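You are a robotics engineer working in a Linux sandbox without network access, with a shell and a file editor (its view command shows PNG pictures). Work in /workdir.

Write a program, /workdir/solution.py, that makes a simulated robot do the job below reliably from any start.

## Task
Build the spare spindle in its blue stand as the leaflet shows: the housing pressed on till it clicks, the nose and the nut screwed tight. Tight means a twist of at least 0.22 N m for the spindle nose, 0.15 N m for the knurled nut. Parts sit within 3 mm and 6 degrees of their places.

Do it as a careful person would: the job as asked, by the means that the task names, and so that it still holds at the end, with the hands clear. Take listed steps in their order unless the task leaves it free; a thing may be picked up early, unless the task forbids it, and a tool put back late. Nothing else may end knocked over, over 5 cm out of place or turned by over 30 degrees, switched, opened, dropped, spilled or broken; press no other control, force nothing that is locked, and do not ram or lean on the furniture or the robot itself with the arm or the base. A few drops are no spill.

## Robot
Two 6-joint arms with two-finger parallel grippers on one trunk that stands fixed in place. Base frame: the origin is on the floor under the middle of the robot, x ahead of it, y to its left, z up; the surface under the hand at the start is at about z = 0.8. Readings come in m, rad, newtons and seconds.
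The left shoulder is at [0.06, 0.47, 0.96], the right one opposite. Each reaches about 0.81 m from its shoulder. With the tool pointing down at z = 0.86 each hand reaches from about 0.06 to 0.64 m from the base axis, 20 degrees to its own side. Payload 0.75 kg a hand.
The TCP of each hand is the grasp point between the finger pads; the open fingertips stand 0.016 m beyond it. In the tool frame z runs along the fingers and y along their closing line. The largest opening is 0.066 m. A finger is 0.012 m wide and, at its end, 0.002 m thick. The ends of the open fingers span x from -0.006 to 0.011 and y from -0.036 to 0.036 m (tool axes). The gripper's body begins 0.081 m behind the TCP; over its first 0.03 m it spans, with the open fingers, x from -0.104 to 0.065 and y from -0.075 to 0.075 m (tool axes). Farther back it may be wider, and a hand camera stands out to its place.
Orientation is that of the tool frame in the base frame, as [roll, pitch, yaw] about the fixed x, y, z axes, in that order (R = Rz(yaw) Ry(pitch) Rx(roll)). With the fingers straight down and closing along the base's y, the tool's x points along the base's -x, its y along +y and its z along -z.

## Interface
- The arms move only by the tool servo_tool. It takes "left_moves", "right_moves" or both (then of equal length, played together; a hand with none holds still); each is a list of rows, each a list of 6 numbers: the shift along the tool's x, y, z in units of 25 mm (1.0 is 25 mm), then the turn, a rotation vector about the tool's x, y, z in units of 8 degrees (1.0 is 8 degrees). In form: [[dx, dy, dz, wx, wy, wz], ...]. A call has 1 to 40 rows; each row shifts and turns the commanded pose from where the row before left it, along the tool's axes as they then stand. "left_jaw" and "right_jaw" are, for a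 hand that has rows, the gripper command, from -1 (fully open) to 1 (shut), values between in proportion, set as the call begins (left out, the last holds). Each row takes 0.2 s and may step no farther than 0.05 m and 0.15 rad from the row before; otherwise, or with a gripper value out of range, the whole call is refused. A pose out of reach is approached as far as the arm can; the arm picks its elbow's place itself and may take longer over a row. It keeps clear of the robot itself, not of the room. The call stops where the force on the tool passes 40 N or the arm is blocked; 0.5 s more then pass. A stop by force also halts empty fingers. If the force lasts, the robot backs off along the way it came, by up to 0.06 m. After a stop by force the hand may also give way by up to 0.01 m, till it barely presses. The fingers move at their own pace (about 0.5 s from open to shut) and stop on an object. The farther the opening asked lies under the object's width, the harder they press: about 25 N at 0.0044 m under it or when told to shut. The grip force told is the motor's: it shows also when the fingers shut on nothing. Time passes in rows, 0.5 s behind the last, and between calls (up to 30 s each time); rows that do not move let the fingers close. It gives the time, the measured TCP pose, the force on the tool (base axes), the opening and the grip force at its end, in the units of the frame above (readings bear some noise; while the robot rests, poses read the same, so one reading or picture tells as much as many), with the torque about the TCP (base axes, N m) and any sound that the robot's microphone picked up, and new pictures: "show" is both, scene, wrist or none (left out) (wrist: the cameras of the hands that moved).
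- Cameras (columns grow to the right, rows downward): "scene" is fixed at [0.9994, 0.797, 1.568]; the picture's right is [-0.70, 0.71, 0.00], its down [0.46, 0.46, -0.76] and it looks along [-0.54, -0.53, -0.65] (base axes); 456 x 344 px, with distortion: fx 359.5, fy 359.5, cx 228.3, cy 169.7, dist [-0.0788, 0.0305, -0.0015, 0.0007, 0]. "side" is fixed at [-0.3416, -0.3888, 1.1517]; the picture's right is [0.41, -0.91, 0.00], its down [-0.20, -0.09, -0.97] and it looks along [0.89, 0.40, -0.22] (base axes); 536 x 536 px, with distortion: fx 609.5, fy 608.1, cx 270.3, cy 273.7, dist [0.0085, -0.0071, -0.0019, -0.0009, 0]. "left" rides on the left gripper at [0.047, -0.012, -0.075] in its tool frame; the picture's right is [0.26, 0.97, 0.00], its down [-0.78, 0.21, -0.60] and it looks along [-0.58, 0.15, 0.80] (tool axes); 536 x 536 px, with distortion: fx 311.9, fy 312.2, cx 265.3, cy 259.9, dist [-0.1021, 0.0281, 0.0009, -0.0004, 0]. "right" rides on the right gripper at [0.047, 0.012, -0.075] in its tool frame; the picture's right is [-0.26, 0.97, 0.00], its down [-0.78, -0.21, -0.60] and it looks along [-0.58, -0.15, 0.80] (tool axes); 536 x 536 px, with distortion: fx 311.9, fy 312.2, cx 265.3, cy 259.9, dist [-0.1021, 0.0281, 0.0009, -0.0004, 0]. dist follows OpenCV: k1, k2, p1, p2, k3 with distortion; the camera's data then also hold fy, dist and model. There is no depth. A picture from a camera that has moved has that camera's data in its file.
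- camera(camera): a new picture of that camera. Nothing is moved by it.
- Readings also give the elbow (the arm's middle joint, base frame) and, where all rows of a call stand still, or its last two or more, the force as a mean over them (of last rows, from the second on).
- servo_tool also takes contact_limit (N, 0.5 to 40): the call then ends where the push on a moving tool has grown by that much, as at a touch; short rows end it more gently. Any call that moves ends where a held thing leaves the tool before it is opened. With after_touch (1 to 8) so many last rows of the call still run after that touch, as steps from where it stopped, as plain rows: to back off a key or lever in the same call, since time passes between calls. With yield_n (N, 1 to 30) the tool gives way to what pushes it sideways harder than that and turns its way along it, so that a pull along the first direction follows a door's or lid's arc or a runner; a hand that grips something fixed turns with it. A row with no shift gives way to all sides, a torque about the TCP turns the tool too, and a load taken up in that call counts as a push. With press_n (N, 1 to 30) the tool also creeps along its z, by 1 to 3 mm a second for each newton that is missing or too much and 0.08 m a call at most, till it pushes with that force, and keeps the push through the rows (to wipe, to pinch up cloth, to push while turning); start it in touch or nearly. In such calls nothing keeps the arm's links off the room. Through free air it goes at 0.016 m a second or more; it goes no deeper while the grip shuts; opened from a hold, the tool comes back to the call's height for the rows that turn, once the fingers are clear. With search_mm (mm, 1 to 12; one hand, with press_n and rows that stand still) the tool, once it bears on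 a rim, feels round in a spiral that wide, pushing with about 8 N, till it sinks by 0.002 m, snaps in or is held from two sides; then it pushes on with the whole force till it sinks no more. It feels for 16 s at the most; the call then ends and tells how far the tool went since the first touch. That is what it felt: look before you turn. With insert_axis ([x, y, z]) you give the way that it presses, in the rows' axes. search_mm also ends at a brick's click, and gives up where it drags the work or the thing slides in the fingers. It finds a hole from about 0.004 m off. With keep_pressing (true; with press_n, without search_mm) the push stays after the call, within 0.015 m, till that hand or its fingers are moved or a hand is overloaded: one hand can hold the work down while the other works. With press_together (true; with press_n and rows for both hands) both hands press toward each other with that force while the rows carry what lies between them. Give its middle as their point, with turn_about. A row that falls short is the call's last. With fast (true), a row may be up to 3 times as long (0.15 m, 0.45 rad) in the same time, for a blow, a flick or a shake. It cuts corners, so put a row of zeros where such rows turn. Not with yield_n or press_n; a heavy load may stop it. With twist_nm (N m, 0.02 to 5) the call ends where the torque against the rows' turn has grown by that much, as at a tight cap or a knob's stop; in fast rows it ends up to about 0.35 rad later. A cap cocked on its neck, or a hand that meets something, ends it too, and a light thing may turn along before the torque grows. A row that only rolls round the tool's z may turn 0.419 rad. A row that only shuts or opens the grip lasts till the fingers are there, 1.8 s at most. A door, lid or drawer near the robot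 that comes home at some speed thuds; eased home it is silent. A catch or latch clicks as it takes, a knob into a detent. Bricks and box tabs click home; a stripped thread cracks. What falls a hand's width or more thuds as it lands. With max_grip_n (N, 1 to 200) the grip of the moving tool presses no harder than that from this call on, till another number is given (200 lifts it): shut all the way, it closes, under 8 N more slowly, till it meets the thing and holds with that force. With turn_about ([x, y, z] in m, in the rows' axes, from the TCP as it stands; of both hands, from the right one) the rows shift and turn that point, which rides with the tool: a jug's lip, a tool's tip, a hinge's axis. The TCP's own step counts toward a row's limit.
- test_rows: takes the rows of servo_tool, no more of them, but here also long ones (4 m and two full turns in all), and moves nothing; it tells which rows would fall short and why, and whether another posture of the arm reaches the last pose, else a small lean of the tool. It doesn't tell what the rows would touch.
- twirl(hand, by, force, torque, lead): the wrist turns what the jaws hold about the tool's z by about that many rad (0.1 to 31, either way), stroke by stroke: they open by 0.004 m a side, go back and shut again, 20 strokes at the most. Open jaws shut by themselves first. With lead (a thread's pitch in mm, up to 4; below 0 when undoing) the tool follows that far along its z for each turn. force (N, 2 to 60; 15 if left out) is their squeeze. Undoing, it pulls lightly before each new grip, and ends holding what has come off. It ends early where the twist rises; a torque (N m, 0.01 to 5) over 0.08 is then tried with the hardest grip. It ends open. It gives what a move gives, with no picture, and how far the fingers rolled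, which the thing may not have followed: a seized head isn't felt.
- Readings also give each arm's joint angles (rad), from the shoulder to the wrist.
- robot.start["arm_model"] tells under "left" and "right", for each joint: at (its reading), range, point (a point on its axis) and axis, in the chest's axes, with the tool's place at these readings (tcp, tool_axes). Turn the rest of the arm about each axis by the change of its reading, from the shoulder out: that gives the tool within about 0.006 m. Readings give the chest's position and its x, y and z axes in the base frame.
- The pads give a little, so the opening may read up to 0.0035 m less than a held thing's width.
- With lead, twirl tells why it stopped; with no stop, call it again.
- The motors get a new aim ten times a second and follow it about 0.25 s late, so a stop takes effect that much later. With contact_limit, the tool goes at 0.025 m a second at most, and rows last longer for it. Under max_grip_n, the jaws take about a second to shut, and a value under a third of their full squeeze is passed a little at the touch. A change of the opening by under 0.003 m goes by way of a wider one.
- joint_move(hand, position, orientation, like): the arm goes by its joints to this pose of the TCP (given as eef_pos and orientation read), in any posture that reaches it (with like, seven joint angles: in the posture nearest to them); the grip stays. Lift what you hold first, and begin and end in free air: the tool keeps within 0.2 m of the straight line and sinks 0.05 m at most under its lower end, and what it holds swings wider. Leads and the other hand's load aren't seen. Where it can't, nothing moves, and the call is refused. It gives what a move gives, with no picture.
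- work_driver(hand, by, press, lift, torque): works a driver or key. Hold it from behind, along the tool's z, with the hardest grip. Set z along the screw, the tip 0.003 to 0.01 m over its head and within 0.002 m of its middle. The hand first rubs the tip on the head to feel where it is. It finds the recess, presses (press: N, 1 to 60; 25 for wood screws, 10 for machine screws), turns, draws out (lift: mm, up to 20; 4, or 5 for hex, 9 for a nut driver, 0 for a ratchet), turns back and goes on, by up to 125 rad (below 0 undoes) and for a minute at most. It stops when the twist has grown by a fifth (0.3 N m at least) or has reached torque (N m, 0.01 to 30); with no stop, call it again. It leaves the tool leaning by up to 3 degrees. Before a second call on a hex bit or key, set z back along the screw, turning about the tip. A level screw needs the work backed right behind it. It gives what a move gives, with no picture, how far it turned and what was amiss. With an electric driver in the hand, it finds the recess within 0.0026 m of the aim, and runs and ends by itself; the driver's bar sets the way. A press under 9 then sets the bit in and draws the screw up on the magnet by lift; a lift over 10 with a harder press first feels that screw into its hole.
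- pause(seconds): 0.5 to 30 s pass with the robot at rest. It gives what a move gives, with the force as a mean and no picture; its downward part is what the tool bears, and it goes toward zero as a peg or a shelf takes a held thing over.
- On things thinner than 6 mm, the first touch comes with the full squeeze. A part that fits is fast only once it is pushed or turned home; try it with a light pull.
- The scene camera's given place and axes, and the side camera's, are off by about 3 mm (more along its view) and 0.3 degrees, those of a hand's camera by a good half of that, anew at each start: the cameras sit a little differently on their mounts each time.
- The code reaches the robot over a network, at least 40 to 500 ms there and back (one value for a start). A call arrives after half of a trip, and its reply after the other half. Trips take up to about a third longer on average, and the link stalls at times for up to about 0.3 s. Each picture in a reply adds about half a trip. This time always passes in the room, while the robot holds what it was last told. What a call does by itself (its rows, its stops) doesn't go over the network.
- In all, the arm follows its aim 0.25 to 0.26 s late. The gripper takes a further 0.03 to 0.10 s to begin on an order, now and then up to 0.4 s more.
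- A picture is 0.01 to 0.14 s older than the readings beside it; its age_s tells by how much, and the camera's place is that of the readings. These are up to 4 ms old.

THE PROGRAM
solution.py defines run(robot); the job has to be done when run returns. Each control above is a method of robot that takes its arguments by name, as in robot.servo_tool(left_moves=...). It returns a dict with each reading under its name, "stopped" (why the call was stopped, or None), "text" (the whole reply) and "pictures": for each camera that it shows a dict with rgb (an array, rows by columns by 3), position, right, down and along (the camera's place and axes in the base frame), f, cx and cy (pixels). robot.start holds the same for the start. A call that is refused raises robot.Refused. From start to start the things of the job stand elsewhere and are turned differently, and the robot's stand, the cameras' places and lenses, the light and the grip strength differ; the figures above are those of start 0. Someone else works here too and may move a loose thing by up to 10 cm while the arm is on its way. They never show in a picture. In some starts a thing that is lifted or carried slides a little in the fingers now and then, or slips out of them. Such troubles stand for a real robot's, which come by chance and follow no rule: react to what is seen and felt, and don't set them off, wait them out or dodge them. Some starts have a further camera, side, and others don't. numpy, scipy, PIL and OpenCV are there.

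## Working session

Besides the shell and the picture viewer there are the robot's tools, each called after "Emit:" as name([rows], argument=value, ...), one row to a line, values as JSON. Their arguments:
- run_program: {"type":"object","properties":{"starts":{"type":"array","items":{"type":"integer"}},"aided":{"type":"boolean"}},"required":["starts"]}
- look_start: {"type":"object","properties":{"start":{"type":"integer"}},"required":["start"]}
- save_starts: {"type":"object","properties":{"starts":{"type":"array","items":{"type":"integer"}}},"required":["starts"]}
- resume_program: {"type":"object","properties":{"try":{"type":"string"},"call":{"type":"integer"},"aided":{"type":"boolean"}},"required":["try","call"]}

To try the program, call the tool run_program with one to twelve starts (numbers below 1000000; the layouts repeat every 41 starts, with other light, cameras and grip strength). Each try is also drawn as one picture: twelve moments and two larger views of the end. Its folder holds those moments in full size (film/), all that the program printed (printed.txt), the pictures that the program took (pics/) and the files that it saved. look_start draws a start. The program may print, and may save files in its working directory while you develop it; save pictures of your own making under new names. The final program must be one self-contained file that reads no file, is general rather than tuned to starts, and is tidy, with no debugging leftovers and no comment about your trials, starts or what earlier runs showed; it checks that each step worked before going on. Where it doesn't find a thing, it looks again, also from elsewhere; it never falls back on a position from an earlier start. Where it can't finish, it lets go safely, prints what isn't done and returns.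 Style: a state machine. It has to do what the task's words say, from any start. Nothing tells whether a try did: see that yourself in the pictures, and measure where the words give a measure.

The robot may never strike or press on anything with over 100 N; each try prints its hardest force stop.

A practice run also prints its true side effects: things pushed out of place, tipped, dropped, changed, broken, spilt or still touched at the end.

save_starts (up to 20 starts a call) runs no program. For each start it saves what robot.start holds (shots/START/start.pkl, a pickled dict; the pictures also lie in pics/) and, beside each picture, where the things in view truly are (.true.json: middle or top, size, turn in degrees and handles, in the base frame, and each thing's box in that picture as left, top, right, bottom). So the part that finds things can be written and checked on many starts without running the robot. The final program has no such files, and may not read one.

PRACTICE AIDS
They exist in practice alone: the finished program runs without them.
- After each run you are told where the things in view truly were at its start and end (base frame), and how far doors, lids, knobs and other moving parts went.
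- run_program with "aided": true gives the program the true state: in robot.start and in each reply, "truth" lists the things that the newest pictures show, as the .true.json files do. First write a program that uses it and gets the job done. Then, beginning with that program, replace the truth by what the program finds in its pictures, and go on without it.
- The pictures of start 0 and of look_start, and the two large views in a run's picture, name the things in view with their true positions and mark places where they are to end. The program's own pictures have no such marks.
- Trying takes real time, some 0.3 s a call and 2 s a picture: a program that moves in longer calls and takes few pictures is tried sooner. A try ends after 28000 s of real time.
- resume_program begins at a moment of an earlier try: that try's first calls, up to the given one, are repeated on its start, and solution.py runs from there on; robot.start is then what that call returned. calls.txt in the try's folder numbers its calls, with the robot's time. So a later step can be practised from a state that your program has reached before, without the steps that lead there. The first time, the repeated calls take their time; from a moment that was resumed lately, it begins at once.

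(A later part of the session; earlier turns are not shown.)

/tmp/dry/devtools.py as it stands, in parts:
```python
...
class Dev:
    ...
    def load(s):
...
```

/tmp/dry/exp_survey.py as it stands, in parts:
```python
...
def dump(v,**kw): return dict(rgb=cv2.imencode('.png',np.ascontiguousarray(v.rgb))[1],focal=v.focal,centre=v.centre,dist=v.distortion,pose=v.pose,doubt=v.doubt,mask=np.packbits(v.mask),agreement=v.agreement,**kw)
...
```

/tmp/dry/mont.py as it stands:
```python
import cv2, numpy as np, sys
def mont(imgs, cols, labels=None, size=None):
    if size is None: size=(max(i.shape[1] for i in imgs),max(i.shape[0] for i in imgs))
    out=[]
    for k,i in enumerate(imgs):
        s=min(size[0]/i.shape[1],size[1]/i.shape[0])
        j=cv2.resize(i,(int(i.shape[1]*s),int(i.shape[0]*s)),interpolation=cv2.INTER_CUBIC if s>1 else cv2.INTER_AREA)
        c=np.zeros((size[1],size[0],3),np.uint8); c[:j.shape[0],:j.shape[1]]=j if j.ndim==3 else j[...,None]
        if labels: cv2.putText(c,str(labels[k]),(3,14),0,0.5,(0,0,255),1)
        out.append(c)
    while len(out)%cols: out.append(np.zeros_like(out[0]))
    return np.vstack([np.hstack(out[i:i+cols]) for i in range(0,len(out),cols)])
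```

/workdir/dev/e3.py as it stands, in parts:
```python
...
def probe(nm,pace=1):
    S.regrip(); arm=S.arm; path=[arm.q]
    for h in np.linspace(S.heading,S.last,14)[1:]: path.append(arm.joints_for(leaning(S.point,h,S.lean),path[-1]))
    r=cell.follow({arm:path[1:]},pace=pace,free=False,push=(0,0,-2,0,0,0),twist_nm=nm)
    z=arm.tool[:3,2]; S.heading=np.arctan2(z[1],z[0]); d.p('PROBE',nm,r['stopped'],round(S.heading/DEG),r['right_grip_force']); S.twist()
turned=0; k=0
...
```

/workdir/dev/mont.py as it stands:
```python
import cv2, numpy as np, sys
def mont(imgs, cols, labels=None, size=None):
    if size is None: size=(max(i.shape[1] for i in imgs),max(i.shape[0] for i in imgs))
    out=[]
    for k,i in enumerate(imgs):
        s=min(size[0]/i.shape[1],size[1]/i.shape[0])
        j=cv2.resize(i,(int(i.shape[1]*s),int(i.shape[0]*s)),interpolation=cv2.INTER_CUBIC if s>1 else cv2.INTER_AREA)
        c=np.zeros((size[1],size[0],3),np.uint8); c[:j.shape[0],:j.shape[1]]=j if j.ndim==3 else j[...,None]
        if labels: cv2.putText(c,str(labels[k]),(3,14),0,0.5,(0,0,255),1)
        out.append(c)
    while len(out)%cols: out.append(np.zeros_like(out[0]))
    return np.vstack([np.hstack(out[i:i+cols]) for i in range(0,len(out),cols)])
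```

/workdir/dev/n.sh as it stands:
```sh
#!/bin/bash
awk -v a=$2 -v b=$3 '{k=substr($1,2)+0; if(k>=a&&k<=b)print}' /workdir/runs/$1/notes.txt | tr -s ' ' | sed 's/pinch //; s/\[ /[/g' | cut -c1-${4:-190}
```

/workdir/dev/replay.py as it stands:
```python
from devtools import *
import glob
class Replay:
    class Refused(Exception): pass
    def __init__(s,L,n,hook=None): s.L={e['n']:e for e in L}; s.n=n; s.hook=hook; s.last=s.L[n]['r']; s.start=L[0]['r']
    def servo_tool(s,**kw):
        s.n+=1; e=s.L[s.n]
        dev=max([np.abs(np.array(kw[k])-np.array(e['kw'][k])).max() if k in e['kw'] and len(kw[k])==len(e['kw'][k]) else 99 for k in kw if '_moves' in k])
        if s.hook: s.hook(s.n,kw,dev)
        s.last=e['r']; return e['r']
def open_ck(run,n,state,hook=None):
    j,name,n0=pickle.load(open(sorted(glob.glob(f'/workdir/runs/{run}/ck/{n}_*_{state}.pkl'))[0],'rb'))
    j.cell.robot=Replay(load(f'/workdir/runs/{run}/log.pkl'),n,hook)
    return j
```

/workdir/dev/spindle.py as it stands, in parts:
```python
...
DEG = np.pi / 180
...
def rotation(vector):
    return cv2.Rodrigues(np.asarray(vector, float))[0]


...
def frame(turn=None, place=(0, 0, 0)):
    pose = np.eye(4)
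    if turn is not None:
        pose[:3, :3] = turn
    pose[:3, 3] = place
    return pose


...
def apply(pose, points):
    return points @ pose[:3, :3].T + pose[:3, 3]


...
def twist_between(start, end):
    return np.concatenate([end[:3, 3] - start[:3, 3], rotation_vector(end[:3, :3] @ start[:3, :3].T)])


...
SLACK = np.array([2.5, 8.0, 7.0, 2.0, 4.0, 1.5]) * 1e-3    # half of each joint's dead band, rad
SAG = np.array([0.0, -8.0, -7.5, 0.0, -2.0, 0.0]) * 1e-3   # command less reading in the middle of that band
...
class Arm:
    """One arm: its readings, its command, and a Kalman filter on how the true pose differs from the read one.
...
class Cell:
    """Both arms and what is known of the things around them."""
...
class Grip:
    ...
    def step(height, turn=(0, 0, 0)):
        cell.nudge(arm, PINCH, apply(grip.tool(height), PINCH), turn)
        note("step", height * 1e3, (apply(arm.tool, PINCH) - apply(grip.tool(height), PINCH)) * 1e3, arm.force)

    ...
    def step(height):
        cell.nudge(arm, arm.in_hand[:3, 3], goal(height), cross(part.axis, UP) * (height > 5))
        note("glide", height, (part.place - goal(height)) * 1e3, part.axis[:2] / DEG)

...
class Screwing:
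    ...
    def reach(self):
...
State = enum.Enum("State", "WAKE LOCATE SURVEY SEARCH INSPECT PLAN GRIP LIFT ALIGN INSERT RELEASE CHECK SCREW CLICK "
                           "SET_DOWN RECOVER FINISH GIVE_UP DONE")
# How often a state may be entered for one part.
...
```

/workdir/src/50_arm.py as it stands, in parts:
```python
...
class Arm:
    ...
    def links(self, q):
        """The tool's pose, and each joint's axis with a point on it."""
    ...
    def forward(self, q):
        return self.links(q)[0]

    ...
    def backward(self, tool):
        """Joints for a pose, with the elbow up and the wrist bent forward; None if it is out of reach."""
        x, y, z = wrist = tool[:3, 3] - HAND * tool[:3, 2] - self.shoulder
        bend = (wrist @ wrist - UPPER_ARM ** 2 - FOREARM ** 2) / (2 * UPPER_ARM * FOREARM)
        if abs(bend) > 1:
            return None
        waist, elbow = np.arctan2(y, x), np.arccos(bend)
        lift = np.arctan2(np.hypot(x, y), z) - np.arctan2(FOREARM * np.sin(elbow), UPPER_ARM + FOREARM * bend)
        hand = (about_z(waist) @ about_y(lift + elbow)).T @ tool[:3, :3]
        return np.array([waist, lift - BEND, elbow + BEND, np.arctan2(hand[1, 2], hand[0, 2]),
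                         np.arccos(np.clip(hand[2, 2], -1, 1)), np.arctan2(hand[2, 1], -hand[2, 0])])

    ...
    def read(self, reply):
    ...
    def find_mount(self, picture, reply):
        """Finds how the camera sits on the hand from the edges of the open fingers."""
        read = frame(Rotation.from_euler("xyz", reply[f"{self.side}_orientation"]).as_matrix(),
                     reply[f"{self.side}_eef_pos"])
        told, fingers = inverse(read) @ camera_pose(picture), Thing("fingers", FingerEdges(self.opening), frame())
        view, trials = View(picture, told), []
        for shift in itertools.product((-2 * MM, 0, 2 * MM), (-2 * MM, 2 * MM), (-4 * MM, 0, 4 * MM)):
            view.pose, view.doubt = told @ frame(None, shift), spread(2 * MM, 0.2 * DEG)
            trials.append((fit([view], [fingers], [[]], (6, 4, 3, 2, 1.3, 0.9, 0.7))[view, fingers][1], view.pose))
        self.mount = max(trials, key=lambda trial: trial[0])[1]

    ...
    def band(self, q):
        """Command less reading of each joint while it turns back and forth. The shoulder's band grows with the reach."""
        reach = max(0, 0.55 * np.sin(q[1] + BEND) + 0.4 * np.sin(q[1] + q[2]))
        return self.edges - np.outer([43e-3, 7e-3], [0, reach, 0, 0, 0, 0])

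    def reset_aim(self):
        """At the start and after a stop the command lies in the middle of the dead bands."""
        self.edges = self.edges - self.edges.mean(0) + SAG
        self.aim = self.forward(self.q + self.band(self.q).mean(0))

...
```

```bash
cd /workdir/dev; cat > t65.py <<'E'
from replay import *
run,n0,side,a0,a1=sys.argv[1],int(sys.argv[2]),int(sys.argv[4]),int(sys.argv[5]),int(sys.argv[6])
T=Cell.take; F=Cell.follow
def follow(s,paths,*a,**k):
    if a0<=s.robot.n+1<=a1:
        for arm,p in paths.items(): print('   follow',len(p),'to',p[-1],'band',*(arm.band(arm.q)*1e3).round(), 'via',p[0] if len(p)>1 else '')
    return F(s,paths,*a,**k)
Cell.follow=follow
def take(s,r):
    T(s,r); n=s.robot.n; a=s.arms[side]
    if a0<=n<=a1: print(n,'q',a.q,'lag',(a.lag()*1e3).round(),'band',*(a.band(a.q)*1e3).round(),'pinch',(apply(a.tool,PINCH)*1e3).round(1),'aim-tool',(twist_between(a.forward(a.q),a.aim)*[1e3,1e3,1e3,57,57,57]).round(1),a.force.round(),(r['stopped'] or '')[:50])
    if n>a1: raise SystemExit
    return r
Cell.take=take
np.set_printoptions(linewidth=250)
j=open_ck(run,n0,sys.argv[3]); st=State[sys.argv[3]]
while True: st=j.step(st)
E
python t65.py 049_start133 128 GRIP 1 132 151; python t65.py 049_start136 100 GRIP 1 108 118 2>&1 | tail -22; ls ../runs/049_start136/ck | grep -E "^(9|10)[0-9]_"
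```

```text
   follow 1 to [ 1.09  0.89  0.77 -0.07  0.73  0.08] band [ -5. -57. -23.  -0.  -7.  -3.] [  3. -12.  -4.   5.  -2.   1.] via 
132 q [ 1.1   0.89  0.79 -0.07  0.73  0.08] lag [ -6.  -9. -17.   5.  -5.  -6.] band [ -5. -57. -23.  -0.  -7.  -3.] [  3. -12.  -4.   5.  -2.   1.] pinch [  2.7 163.  100.5] aim-tool [ 4.8  1.7 14.   1.5 -0.8 -0.1] [1. 1. 2.] 
133 q [ 1.09  0.89  0.79 -0.07  0.72  0.08] lag [ -4.  -9. -23.  -1.   2.  -1.] band [ -6. -55. -31.   4.  -5.  -7.] [  2.  -9. -16.   8.  -0.  -3.] pinch [  3.  162.8  98.3] aim-tool [ 4.5  1.9 16.2  1.5 -0.9 -0.2] [2. 2. 2.] 
134 q [ 1.1   0.89  0.84 -0.09  0.67  0.1 ] lag [ -0. -10. -23.   5.   3.  -5.] band [ -6. -55. -31.   4.  -5.  -7.] [  2.  -9. -16.   8.  -0.  -3.] pinch [  2.1 162.3  84.2] aim-tool [ 1.6  4.  16.6  1.6 -0.7  0.1] [0. 1. 2.] 
135 q [ 1.1   0.9   0.89 -0.09  0.6   0.1 ] lag [ -6.  -7. -23.   9.   3.  -9.] band [ -7. -55. -36.   5.   2.  -8.] [  0.  -9. -22.   9.   7.  -5.] pinch [  2.4 160.8  63.7] aim-tool [ 5.2  2.5 14.3  1.4 -0.6 -0.1] [0. 0. 0.] 
136 q [ 1.1   0.9   0.88 -0.09  0.61  0.09] lag [ -6.  -8. -21.   6.   1.  -6.] band [ -7. -54. -36.   5.   2.  -9.] [  0.  -7. -23.   9.   7.  -6.] pinch [  2.4 160.6  63.2] aim-tool [ 5.1  2.7 14.8  1.5 -0.7 -0.1] [-0.  1.  2.] 
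137 q [ 1.1   0.92  0.89 -0.1   0.58  0.11] lag [ -1. -11. -17.   9.  -2.  -7.] band [ -7. -54. -36.   5.   2.  -9.] [  0.  -7. -23.   9.   7.  -6.] pinch [  1.7 161.2  52.2] aim-tool [ 1.7  4.4 15.5  1.6 -0.6  0.1] [ 0. -0.  1.] 
138 q [ 1.1   0.92  0.9  -0.09  0.58  0.1 ] lag [ -6. -13. -14.  10.  -2. -10.] band [ -7. -57. -32.   9.  -1. -10.] [ -0. -11. -18.  11.   5.  -7.] pinch [  2.6 161.   50.6] aim-tool [ 4.6  2.4 15.5  1.5 -0.6 -0. ] [0. 2. 1.] 
139 q [ 1.1   0.92  0.9  -0.08  0.58  0.09] lag [ -5. -14. -16.  -1.   1.   4.] band [ -7. -57. -31.   7.  -2. -10.] [  0. -11. -15.  10.   4.  -7.] pinch [  2.  161.2  49.8] aim-tool [ 5.1  2.2 16.4  1.5 -0.7 -0.4] [-1. -2.  6.] 
   follow 5 to [ 1.1   0.88  0.83 -0.08  0.69  0.08] band [ -7. -57. -31.   7.  -2. -10.] [  0. -11. -15.  10.   4.  -7.] via [ 1.1   0.91  0.89 -0.08  0.6   0.09]
140 q [ 1.09  0.92  0.82 -0.06  0.69  0.07] lag [ -2. -97. -23.  -3.  -2.  -1.] band [ -7. -57. -31.   7.  -2. -10.] [  0. -11. -15.  10.   4.  -7.] pinch [  1.  159.2  68.4] aim-tool [ 5.   5.3 78.8  6.1 -3.4 -0.1] [ 2.  4. -8.] 
141 q [ 1.09  0.91  0.83 -0.06  0.69  0.07] lag [ -2. -95. -24.  -5.  -1.   0.] band [ -7. -85. -24.  -0.  -6.  -7.] [  0. -31. -10.   4.  -2.  -3.] pinch [  1.  159.4  69.3] aim-tool [ 5.   5.2 77.9  6.  -3.4 -0.1] [ 2.  4. -7.] 
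   follow 3 to [ 1.01  0.18  1.32 -0.31  0.94  0.43] band [ -7. -85. -24.  -0.  -6.  -7.] [  0. -31. -10.   4.  -2.  -3.] via [ 1.09  0.61  0.87 -0.06  0.95  0.07]
142 q [ 1.09  0.91  0.85 -0.06  0.76  0.07] lag [ -86. -807.  465. -247.  167.  360.] band [ -7. -85. -24.  -0.  -6.  -7.] [  0. -31. -10.   4.  -2.  -3.] pinch [ -7.3 144.   51.7] aim-tool [   1.2 -182.7  287.9   10.9   -7.   -21.7] [-0.  1. -3.] stopped in row 5 (right hand): the arm was blocked
ALIGN: the right arm was stopped: stopped in row 5 (right hand): the arm was blocked; the commanded pose is now the measured one
   follow 5 to [ 1.09  0.88  0.76 -0.06  0.88  0.06] band [ -3. -57. -14.  -2.  -4.  -2.] [ 3. -3. -1.  2.  0.  2.] via [ 1.09  0.9   0.83 -0.06  0.79  0.06]
143 q [ 1.09  0.91  0.77 -0.06  0.87  0.06] lag [ -1. -85. -25.   7.  11.  -5.] band [ -3. -57. -14.  -2.  -4.  -2.] [ 3. -3. -1.  2.  0.  2.] pinch [ -8.  141.9  74.4] aim-tool [ 1.8  4.6 67.3  5.1 -2.4  0.1] [-0.  2. -7.] 
144 q [ 1.09  0.91  0.76 -0.06  0.88  0.06] lag [ -1. -85. -21.   7.   7.  -5.] band [ -3. -77. -24.  -0.   2.  -4.] [  3. -17.  -8.   5.  10.   1.] pinch [ -8.  142.1  75.5] aim-tool [ 1.8  4.4 66.2  5.1 -2.4  0.1] [ 3.  6. -8.] 
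   follow 3 to [ 0.95  0.22  1.21 -0.08  1.07  0.1 ] band [ -3. -77. -24.  -0.   2.  -4.] [  3. -17.  -8.   5.  10.   1.] via [ 1.14  0.87  0.61  0.36  1.09 -0.11]
145 q [ 1.12  0.91  0.69  0.32  1.07 -0.1 ] lag [-171. -746.  506. -401.    5.  207.] band [ -3. -77. -24.  -0.   2.  -4.] [  3. -17.  -8.   5.  10.   1.] pinch [-97.3 162.3  97.8] aim-tool [  80.4 -199.1  237.7    2.1  -20.1  -21.4] [-2. -5. -5.] stopped in row 14 (right hand): the arm was blocke
ALIGN: the right arm was stopped: stopped in row 14 (right hand): the arm was blocked; the commanded pose is now the measured one
   follow 5 to [ 1.12  0.93  0.5   0.29  1.23 -0.04] band [ -3. -60. -16.  -3.  -6.  -2.] [ 3. -0.  1.  3.  2.  2.] via [ 1.12  0.9   0.67  0.31  1.1  -0.09]
146 q [ 1.12  0.96  0.45  0.3   1.25 -0.03] lag [ -1. -36.  32.  -4. -17.  -2.] band [ -3. -61. -16.  -3.  -6.  -2.] [ 3. -0.  1.  3.  2.  2.] pinch [-97.4 165.  135.7] aim-tool [ 1.2 -1.5 13.1  1.  -0.7 -0.3] [-4. -8. -5.] 
147 q [ 1.12  0.96  0.46  0.3   1.25 -0.03] lag [ -1. -35.  30.  -4. -16.  -2.] band [ -3. -83.  27.  -3. -20.  -5.] [  3. -32.  37.   2. -15.  -2.] pinch [-97.5 165.  135.6] aim-tool [ 1.3 -1.5 13.2  1.  -0.7 -0.3] [-4. -9. -5.] 
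   follow 1 to [ 0.95  0.22  1.21 -0.08  1.07  0.1 ] band [ -3. -83.  27.  -3. -20.  -5.] [  3. -32.  37.   2. -15.  -2.] via 
148 q [ 1.1   0.96  0.57  0.24  1.22 -0.02] lag [-150. -809.  674. -328. -168.  124.] band [ -3. -83.  27.  -3. -20.  -5.] [  3. -32.  37.   2. -15.  -2.] pinch [-79.9 144.   91.2] aim-tool [  61.6 -184.2  230.8    6.5  -21.4  -17.2] [-4. -8. -6.] stopped in row 6 (right hand): the arm was blocked
ALIGN: the right arm was stopped: stopped in row 6 (right hand): the arm was blocked; the commanded pose is now the measured one
   follow 5 to [1.1  1.07 0.21 0.23 1.46 0.05] band [ -3. -56. -13.  -3.  -4.  -2.] [ 3. -5. -2.  3.  0.  2.] via [ 1.1   0.97  0.53  0.24  1.25 -0.01]
149 q [1.1  1.07 0.26 0.23 1.44 0.03] lag [ -1. -25. -18.  -5.   4.  11.] band [ -3. -56. -13.  -3.  -4.  -2.] [ 3. -5. -2.  3.  0.  2.] pinch [-81.2 142.9 121.2] aim-tool [ 2.   0.5 22.5  1.8 -1.  -0.6] [-2. -0. -4.] 
150 q [1.1  1.07 0.26 0.23 1.44 0.03] lag [ -1. -25. -18.  -5.   4.  11.] band [ -3. -69. -17.  -4.  -2.   5.] [  3. -23.  -6.   2.   4.  10.] pinch [-81.2 142.9 121.2] aim-tool [ 2.   0.5 22.5  1.8 -1.  -0.6] [-1. -1. -4.] 
   follow 3 to [ 0.95  0.22  1.21 -0.08  1.07  0.1 ] band [ -3. -69. -17.  -4.  -2.   5.] [  3. -23.  -6.   2.   4.  10.] via [1.08 0.98 0.3  0.24 1.49 0.03]
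151 q [1.07 1.07 0.31 0.22 1.49 0.04] lag [-123. -905.  898. -308. -417.   77.] band [ -3. -69. -17.  -4.  -2.   5.] [  3. -23.  -6.   2.   4.  10.] pinch [-71.1 120.9  98.2] aim-tool [  54.3 -159.6  231.9   12.5  -25.1  -15.7] [-2. -4. -4.] stopped in row 9 (right hand): the arm was blocked
ALIGN: the right arm was stopped: stopped in row 9 (right hand): the arm was blocked; the commanded pose is now the measured one
Traceback (most recent call last):
  File "/workdir/dev/t65.py", line 16, in <module>
    j=open_ck(run,n0,sys.argv[3]); st=State[sys.argv[3]]
  File "/workdir/dev/replay.py", line 12, in open_ck
    j,name,n0=pickle.load(open(sorted(glob.glob(f'/workdir/runs/{run}/ck/{n}_*_{state}.pkl'))[0],'rb'))
                               ~~~~~~~~~~~~~~~~~~~~~~~~~~~~~~~~~~~~~~~~~~~~~~~~~~~~~~~~~~~~~~^^^
IndexError: list index out of range
95_248.0_RELEASE.pkl
98_257.1_CHECK.pkl
99_258.1_GRIP.pkl
99_258.1_PLAN.pkl
```

```bash
cd /workdir/dev; cat > t70.py <<'E'
from devtools import *
import glob
R=[]
for run in sorted(glob.glob('/workdir/runs/04[0289]_*')):
    L=load(run+'/log.pkl',False)
    if L[0]['r']['time_s']>0.5: continue
    st=[(int(l[1:l.index(']')]),l.split()[2],l.split(' t=')[0].split()[-1]) for l in open(run+'/notes.txt') if ' == ' in l]
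    for side in('left','right'):
        a=Arm(side,L[0]['r'])
        for e in L[1:]:
            r,kw=e['r'],e['kw']
            if 'refused' in r or side+'_eef_pos' not in r: continue
            q0=a.q; a.read(r); rows=kw.get(side+'_moves')
            if not rows: continue
            for w in rows: a.aim=a.aim@frame(rotation(np.array(w[3:])*8*DEG),np.array(w[:3])*0.025)
            stopped=r['stopped'] or 'out of reach' in r['text'] or 'press_n' in kw
            state,part=[s[1:] for s in st if s[0]<e['n']][-1]
            held=r[side+'_grip_force']>10 and a.opening>0.004
            if state in('LIFT','ALIGN','SET_DOWN') and held or not held:
                tool,_,piv=a.links(a.q); h=lambda p:np.hypot(*(p-a.shoulder)[:2])
                lag=a.lag()[1] if not stopped else np.nan
                R.append((run[-8:],e['n'],side,part if held else '-',h(piv[2]),h(piv[3]),h(tool[:3,3]),(a.q-q0)[1],lag,a.force[2],'blocked' in (r['stopped'] or ''),a.q[2],state))
            if stopped: a.edges=np.array([SAG-SLACK,SAG+SLACK]); a.reset_aim()
pickle.dump(R,open('/workdir/ckpt/reach.pkl','wb'))
for part in sorted({r[3] for r in R}):
    rs=[r for r in R if r[3]==part and (r[12]=='LIFT' or r[10] or part=='-') and (r[8]<-0.035 or r[10])]
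    rs=sorted(rs,key=lambda r:-(r[4]+r[5]+r[6]))[:14 if part in('housing','rotor','-') else 4]
    print(part)
    for r in rs: print('   ',r[0],r[1],r[2][0],'elbow %.2f wrist %.2f tcp %.2f dq %.3f lag %.3f Fz %.0f'%r[4:10],'BLOCKED'*r[10],'q2 %.2f'%r[11])
E
python t70.py
```

```text
-
    _start95 354 l elbow 0.30 wrist 0.57 tcp 0.73 dq 0.001 lag -0.035 Fz -1  q2 0.88
    start136 363 l elbow 0.29 wrist 0.54 tcp 0.70 dq -0.100 lag -0.058 Fz -3  q2 1.09
    _start95 611 l elbow 0.28 wrist 0.54 tcp 0.72 dq 0.001 lag -0.040 Fz -0  q2 1.16
    start136 364 l elbow 0.29 wrist 0.54 tcp 0.70 dq -0.000 lag -0.057 Fz -2  q2 1.09
    _start95 612 l elbow 0.28 wrist 0.54 tcp 0.72 dq -0.001 lag -0.039 Fz -0  q2 1.16
    _start95 610 l elbow 0.28 wrist 0.54 tcp 0.72 dq 0.000 lag -0.037 Fz 1  q2 1.16
    _start95 609 l elbow 0.28 wrist 0.54 tcp 0.72 dq -0.001 lag -0.037 Fz 1  q2 1.16
    _start95 355 l elbow 0.29 wrist 0.54 tcp 0.70 dq -0.092 lag -0.069 Fz -3  q2 1.09
    _start95 356 l elbow 0.29 wrist 0.54 tcp 0.70 dq -0.001 lag -0.067 Fz -3  q2 1.09
    start136 102 r elbow 0.26 wrist 0.56 tcp 0.70 dq -0.202 lag -0.053 Fz 1  q2 0.70
    _start85 358 l elbow 0.28 wrist 0.58 tcp 0.64 dq -0.002 lag -0.052 Fz 1  q2 0.53
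    _start85 393 l elbow 0.28 wrist 0.57 tcp 0.64 dq -0.001 lag -0.043 Fz 2  q2 0.56
    _start95 100 l elbow 0.26 wrist 0.55 tcp 0.68 dq -0.320 lag -0.057 Fz -1  q2 0.99
    _start95 101 l elbow 0.26 wrist 0.55 tcp 0.68 dq -0.001 lag -0.056 Fz -1  q2 0.99
bearing
    _start44 119 r elbow 0.29 wrist 0.59 tcp 0.72 dq -0.001 lag -0.075 Fz -2  q2 0.62
    _start44 118 r elbow 0.29 wrist 0.59 tcp 0.72 dq -0.001 lag -0.076 Fz -3  q2 0.63
    _start44 158 r elbow 0.27 wrist 0.57 tcp 0.70 dq -0.001 lag -0.089 Fz -2  q2 0.79
    _start44 159 r elbow 0.27 wrist 0.57 tcp 0.70 dq -0.002 lag -0.087 Fz -3  q2 0.79
burr
    _start42 450 r elbow 0.14 wrist 0.42 tcp 0.49 dq -0.106 lag -0.047 Fz -3  q2 1.71
    _start42 451 r elbow 0.14 wrist 0.42 tcp 0.49 dq -0.002 lag -0.045 Fz -2  q2 1.71
    _start63 457 r elbow 0.14 wrist 0.41 tcp 0.49 dq -0.001 lag -0.057 Fz -2  q2 1.72
    _start63 456 r elbow 0.14 wrist 0.41 tcp 0.49 dq -0.104 lag -0.058 Fz -2  q2 1.72
collet
    start136 414 r elbow 0.25 wrist 0.55 tcp 0.54 dq -0.053 lag -0.074 Fz -2  q2 1.00
    start136 415 r elbow 0.25 wrist 0.55 tcp 0.54 dq -0.001 lag -0.073 Fz -3  q2 0.99
    _start95 408 r elbow 0.25 wrist 0.54 tcp 0.55 dq 0.001 lag -0.074 Fz -3  q2 1.07
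    _start95 407 r elbow 0.25 wrist 0.54 tcp 0.55 dq -0.050 lag -0.073 Fz -2  q2 1.07
cover
    _start92 37 r elbow 0.28 wrist 0.58 tcp 0.69 dq -0.000 lag -0.072 Fz -3  q2 0.75
    _start92 36 r elbow 0.28 wrist 0.58 tcp 0.69 dq -0.036 lag -0.073 Fz -4  q2 0.75
    start133 36 r elbow 0.28 wrist 0.58 tcp 0.69 dq -0.036 lag -0.072 Fz -4  q2 0.77
    start133 37 r elbow 0.28 wrist 0.58 tcp 0.69 dq -0.001 lag -0.071 Fz -4  q2 0.77
fan
    _start42 190 r elbow 0.27 wrist 0.55 tcp 0.68 dq -0.059 lag -0.069 Fz -3  q2 1.02
    _start42 191 r elbow 0.27 wrist 0.55 tcp 0.68 dq -0.002 lag -0.067 Fz -3  q2 1.03
    _start95 198 r elbow 0.26 wrist 0.55 tcp 0.66 dq -0.061 lag -0.054 Fz -2  q2 1.01
    _start95 199 r elbow 0.26 wrist 0.55 tcp 0.66 dq -0.002 lag -0.052 Fz -2  q2 1.01
housing
    start133 140 r elbow 0.27 wrist 0.57 tcp 0.70 dq -0.004 lag -0.097 Fz -8  q2 0.82
    start133 141 r elbow 0.27 wrist 0.57 tcp 0.70 dq -0.002 lag -0.095 Fz -7  q2 0.83
    start133 144 r elbow 0.27 wrist 0.57 tcp 0.68 dq 0.000 lag -0.085 Fz -8  q2 0.76
    start133 143 r elbow 0.27 wrist 0.57 tcp 0.68 dq -0.005 lag -0.085 Fz -7  q2 0.77
    start133 142 r elbow 0.27 wrist 0.57 tcp 0.68 dq -0.002 lag nan Fz -3 BLOCKED q2 0.85
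    start133 146 r elbow 0.28 wrist 0.58 tcp 0.67 dq 0.058 lag -0.036 Fz -5  q2 0.45
    start133 147 r elbow 0.28 wrist 0.58 tcp 0.67 dq -0.001 lag -0.035 Fz -5  q2 0.46
    start133 151 r elbow 0.29 wrist 0.59 tcp 0.64 dq 0.003 lag nan Fz -4 BLOCKED q2 0.31
    start133 148 r elbow 0.28 wrist 0.58 tcp 0.66 dq -0.002 lag nan Fz -6 BLOCKED q2 0.57
    start133 145 r elbow 0.27 wrist 0.57 tcp 0.67 dq -0.003 lag nan Fz -5 BLOCKED q2 0.69
    start133 152 r elbow 0.28 wrist 0.58 tcp 0.63 dq -0.108 lag -0.079 Fz -3  q2 0.49
    start127 154 r elbow 0.26 wrist 0.55 tcp 0.67 dq 0.002 lag -0.076 Fz -7  q2 0.94
    start127 153 r elbow 0.26 wrist 0.55 tcp 0.67 dq -0.024 lag -0.074 Fz -7  q2 0.94
    start127 157 r elbow 0.26 wrist 0.56 tcp 0.64 dq 0.000 lag -0.073 Fz -6  q2 0.87
nose
    _start85 272 r elbow 0.28 wrist 0.57 tcp 0.63 dq 0.000 lag -0.048 Fz -4  q2 0.84
    _start85 271 r elbow 0.28 wrist 0.57 tcp 0.63 dq -0.067 lag -0.048 Fz -3  q2 0.84
    _start82 270 r elbow 0.17 wrist 0.42 tcp 0.52 dq -0.001 lag -0.045 Fz -5  q2 1.75
    _start82 269 r elbow 0.17 wrist 0.42 tcp 0.52 dq -0.078 lag -0.046 Fz -4  q2 1.75
nut
    _start42 482 l elbow 0.17 wrist 0.42 tcp 0.51 dq -0.087 lag -0.062 Fz -3  q2 1.75
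    _start42 483 l elbow 0.17 wrist 0.42 tcp 0.51 dq -0.001 lag -0.061 Fz -4  q2 1.75
    _start95 477 r elbow 0.14 wrist 0.38 tcp 0.45 dq -0.000 lag -0.060 Fz -4  q2 1.94
    _start95 476 r elbow 0.14 wrist 0.38 tcp 0.45 dq -0.090 lag -0.060 Fz -4  q2 1.94
ring
    _start63 392 l elbow 0.27 wrist 0.56 tcp 0.67 dq -0.060 lag -0.065 Fz -4  q2 0.90
    _start63 393 l elbow 0.27 wrist 0.56 tcp 0.67 dq -0.003 lag -0.062 Fz -3  q2 0.90
    _start63 37 r elbow 0.27 wrist 0.56 tcp 0.61 dq -0.000 lag -0.052 Fz -2  q2 0.86
    _start63 36 r elbow 0.27 wrist 0.56 tcp 0.61 dq -0.049 lag -0.053 Fz -2  q2 0.87
rotor
    _start95 114 r elbow 0.27 wrist 0.57 tcp 0.70 dq 0.000 lag -0.075 Fz -5  q2 0.75
    _start95 113 r elbow 0.27 wrist 0.57 tcp 0.70 dq -0.034 lag -0.075 Fz -6  q2 0.75
    start136 112 r elbow 0.27 wrist 0.57 tcp 0.70 dq 0.001 lag -0.063 Fz -6  q2 0.76
    start136 111 r elbow 0.27 wrist 0.57 tcp 0.70 dq -0.042 lag -0.062 Fz -7  q2 0.76
    start136 113 r elbow 0.26 wrist 0.56 tcp 0.68 dq -0.017 lag nan Fz -4 BLOCKED q2 0.79
    start136 116 r elbow 0.27 wrist 0.57 tcp 0.67 dq -0.000 lag nan Fz -5 BLOCKED q2 0.54
    start136 117 r elbow 0.27 wrist 0.57 tcp 0.66 dq -0.016 lag -0.069 Fz -2  q2 0.57
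    start136 119 r elbow 0.27 wrist 0.55 tcp 0.65 dq 0.057 lag -0.037 Fz -1  q2 0.35
    start136 120 r elbow 0.27 wrist 0.55 tcp 0.65 dq -0.001 lag -0.036 Fz -2  q2 0.35
    _start85 106 l elbow 0.22 wrist 0.51 tcp 0.60 dq -0.000 lag -0.070 Fz -6  q2 1.17
    _start85 105 l elbow 0.22 wrist 0.51 tcp 0.60 dq -0.054 lag -0.070 Fz -6  q2 1.18
    start127 108 l elbow 0.21 wrist 0.51 tcp 0.54 dq -0.055 lag -0.067 Fz -6  q2 1.21
    start127 109 l elbow 0.21 wrist 0.51 tcp 0.54 dq -0.002 lag -0.065 Fz -5  q2 1.21
    start106 109 l elbow 0.19 wrist 0.48 tcp 0.55 dq 0.000 lag -0.064 Fz -6  q2 1.33
```

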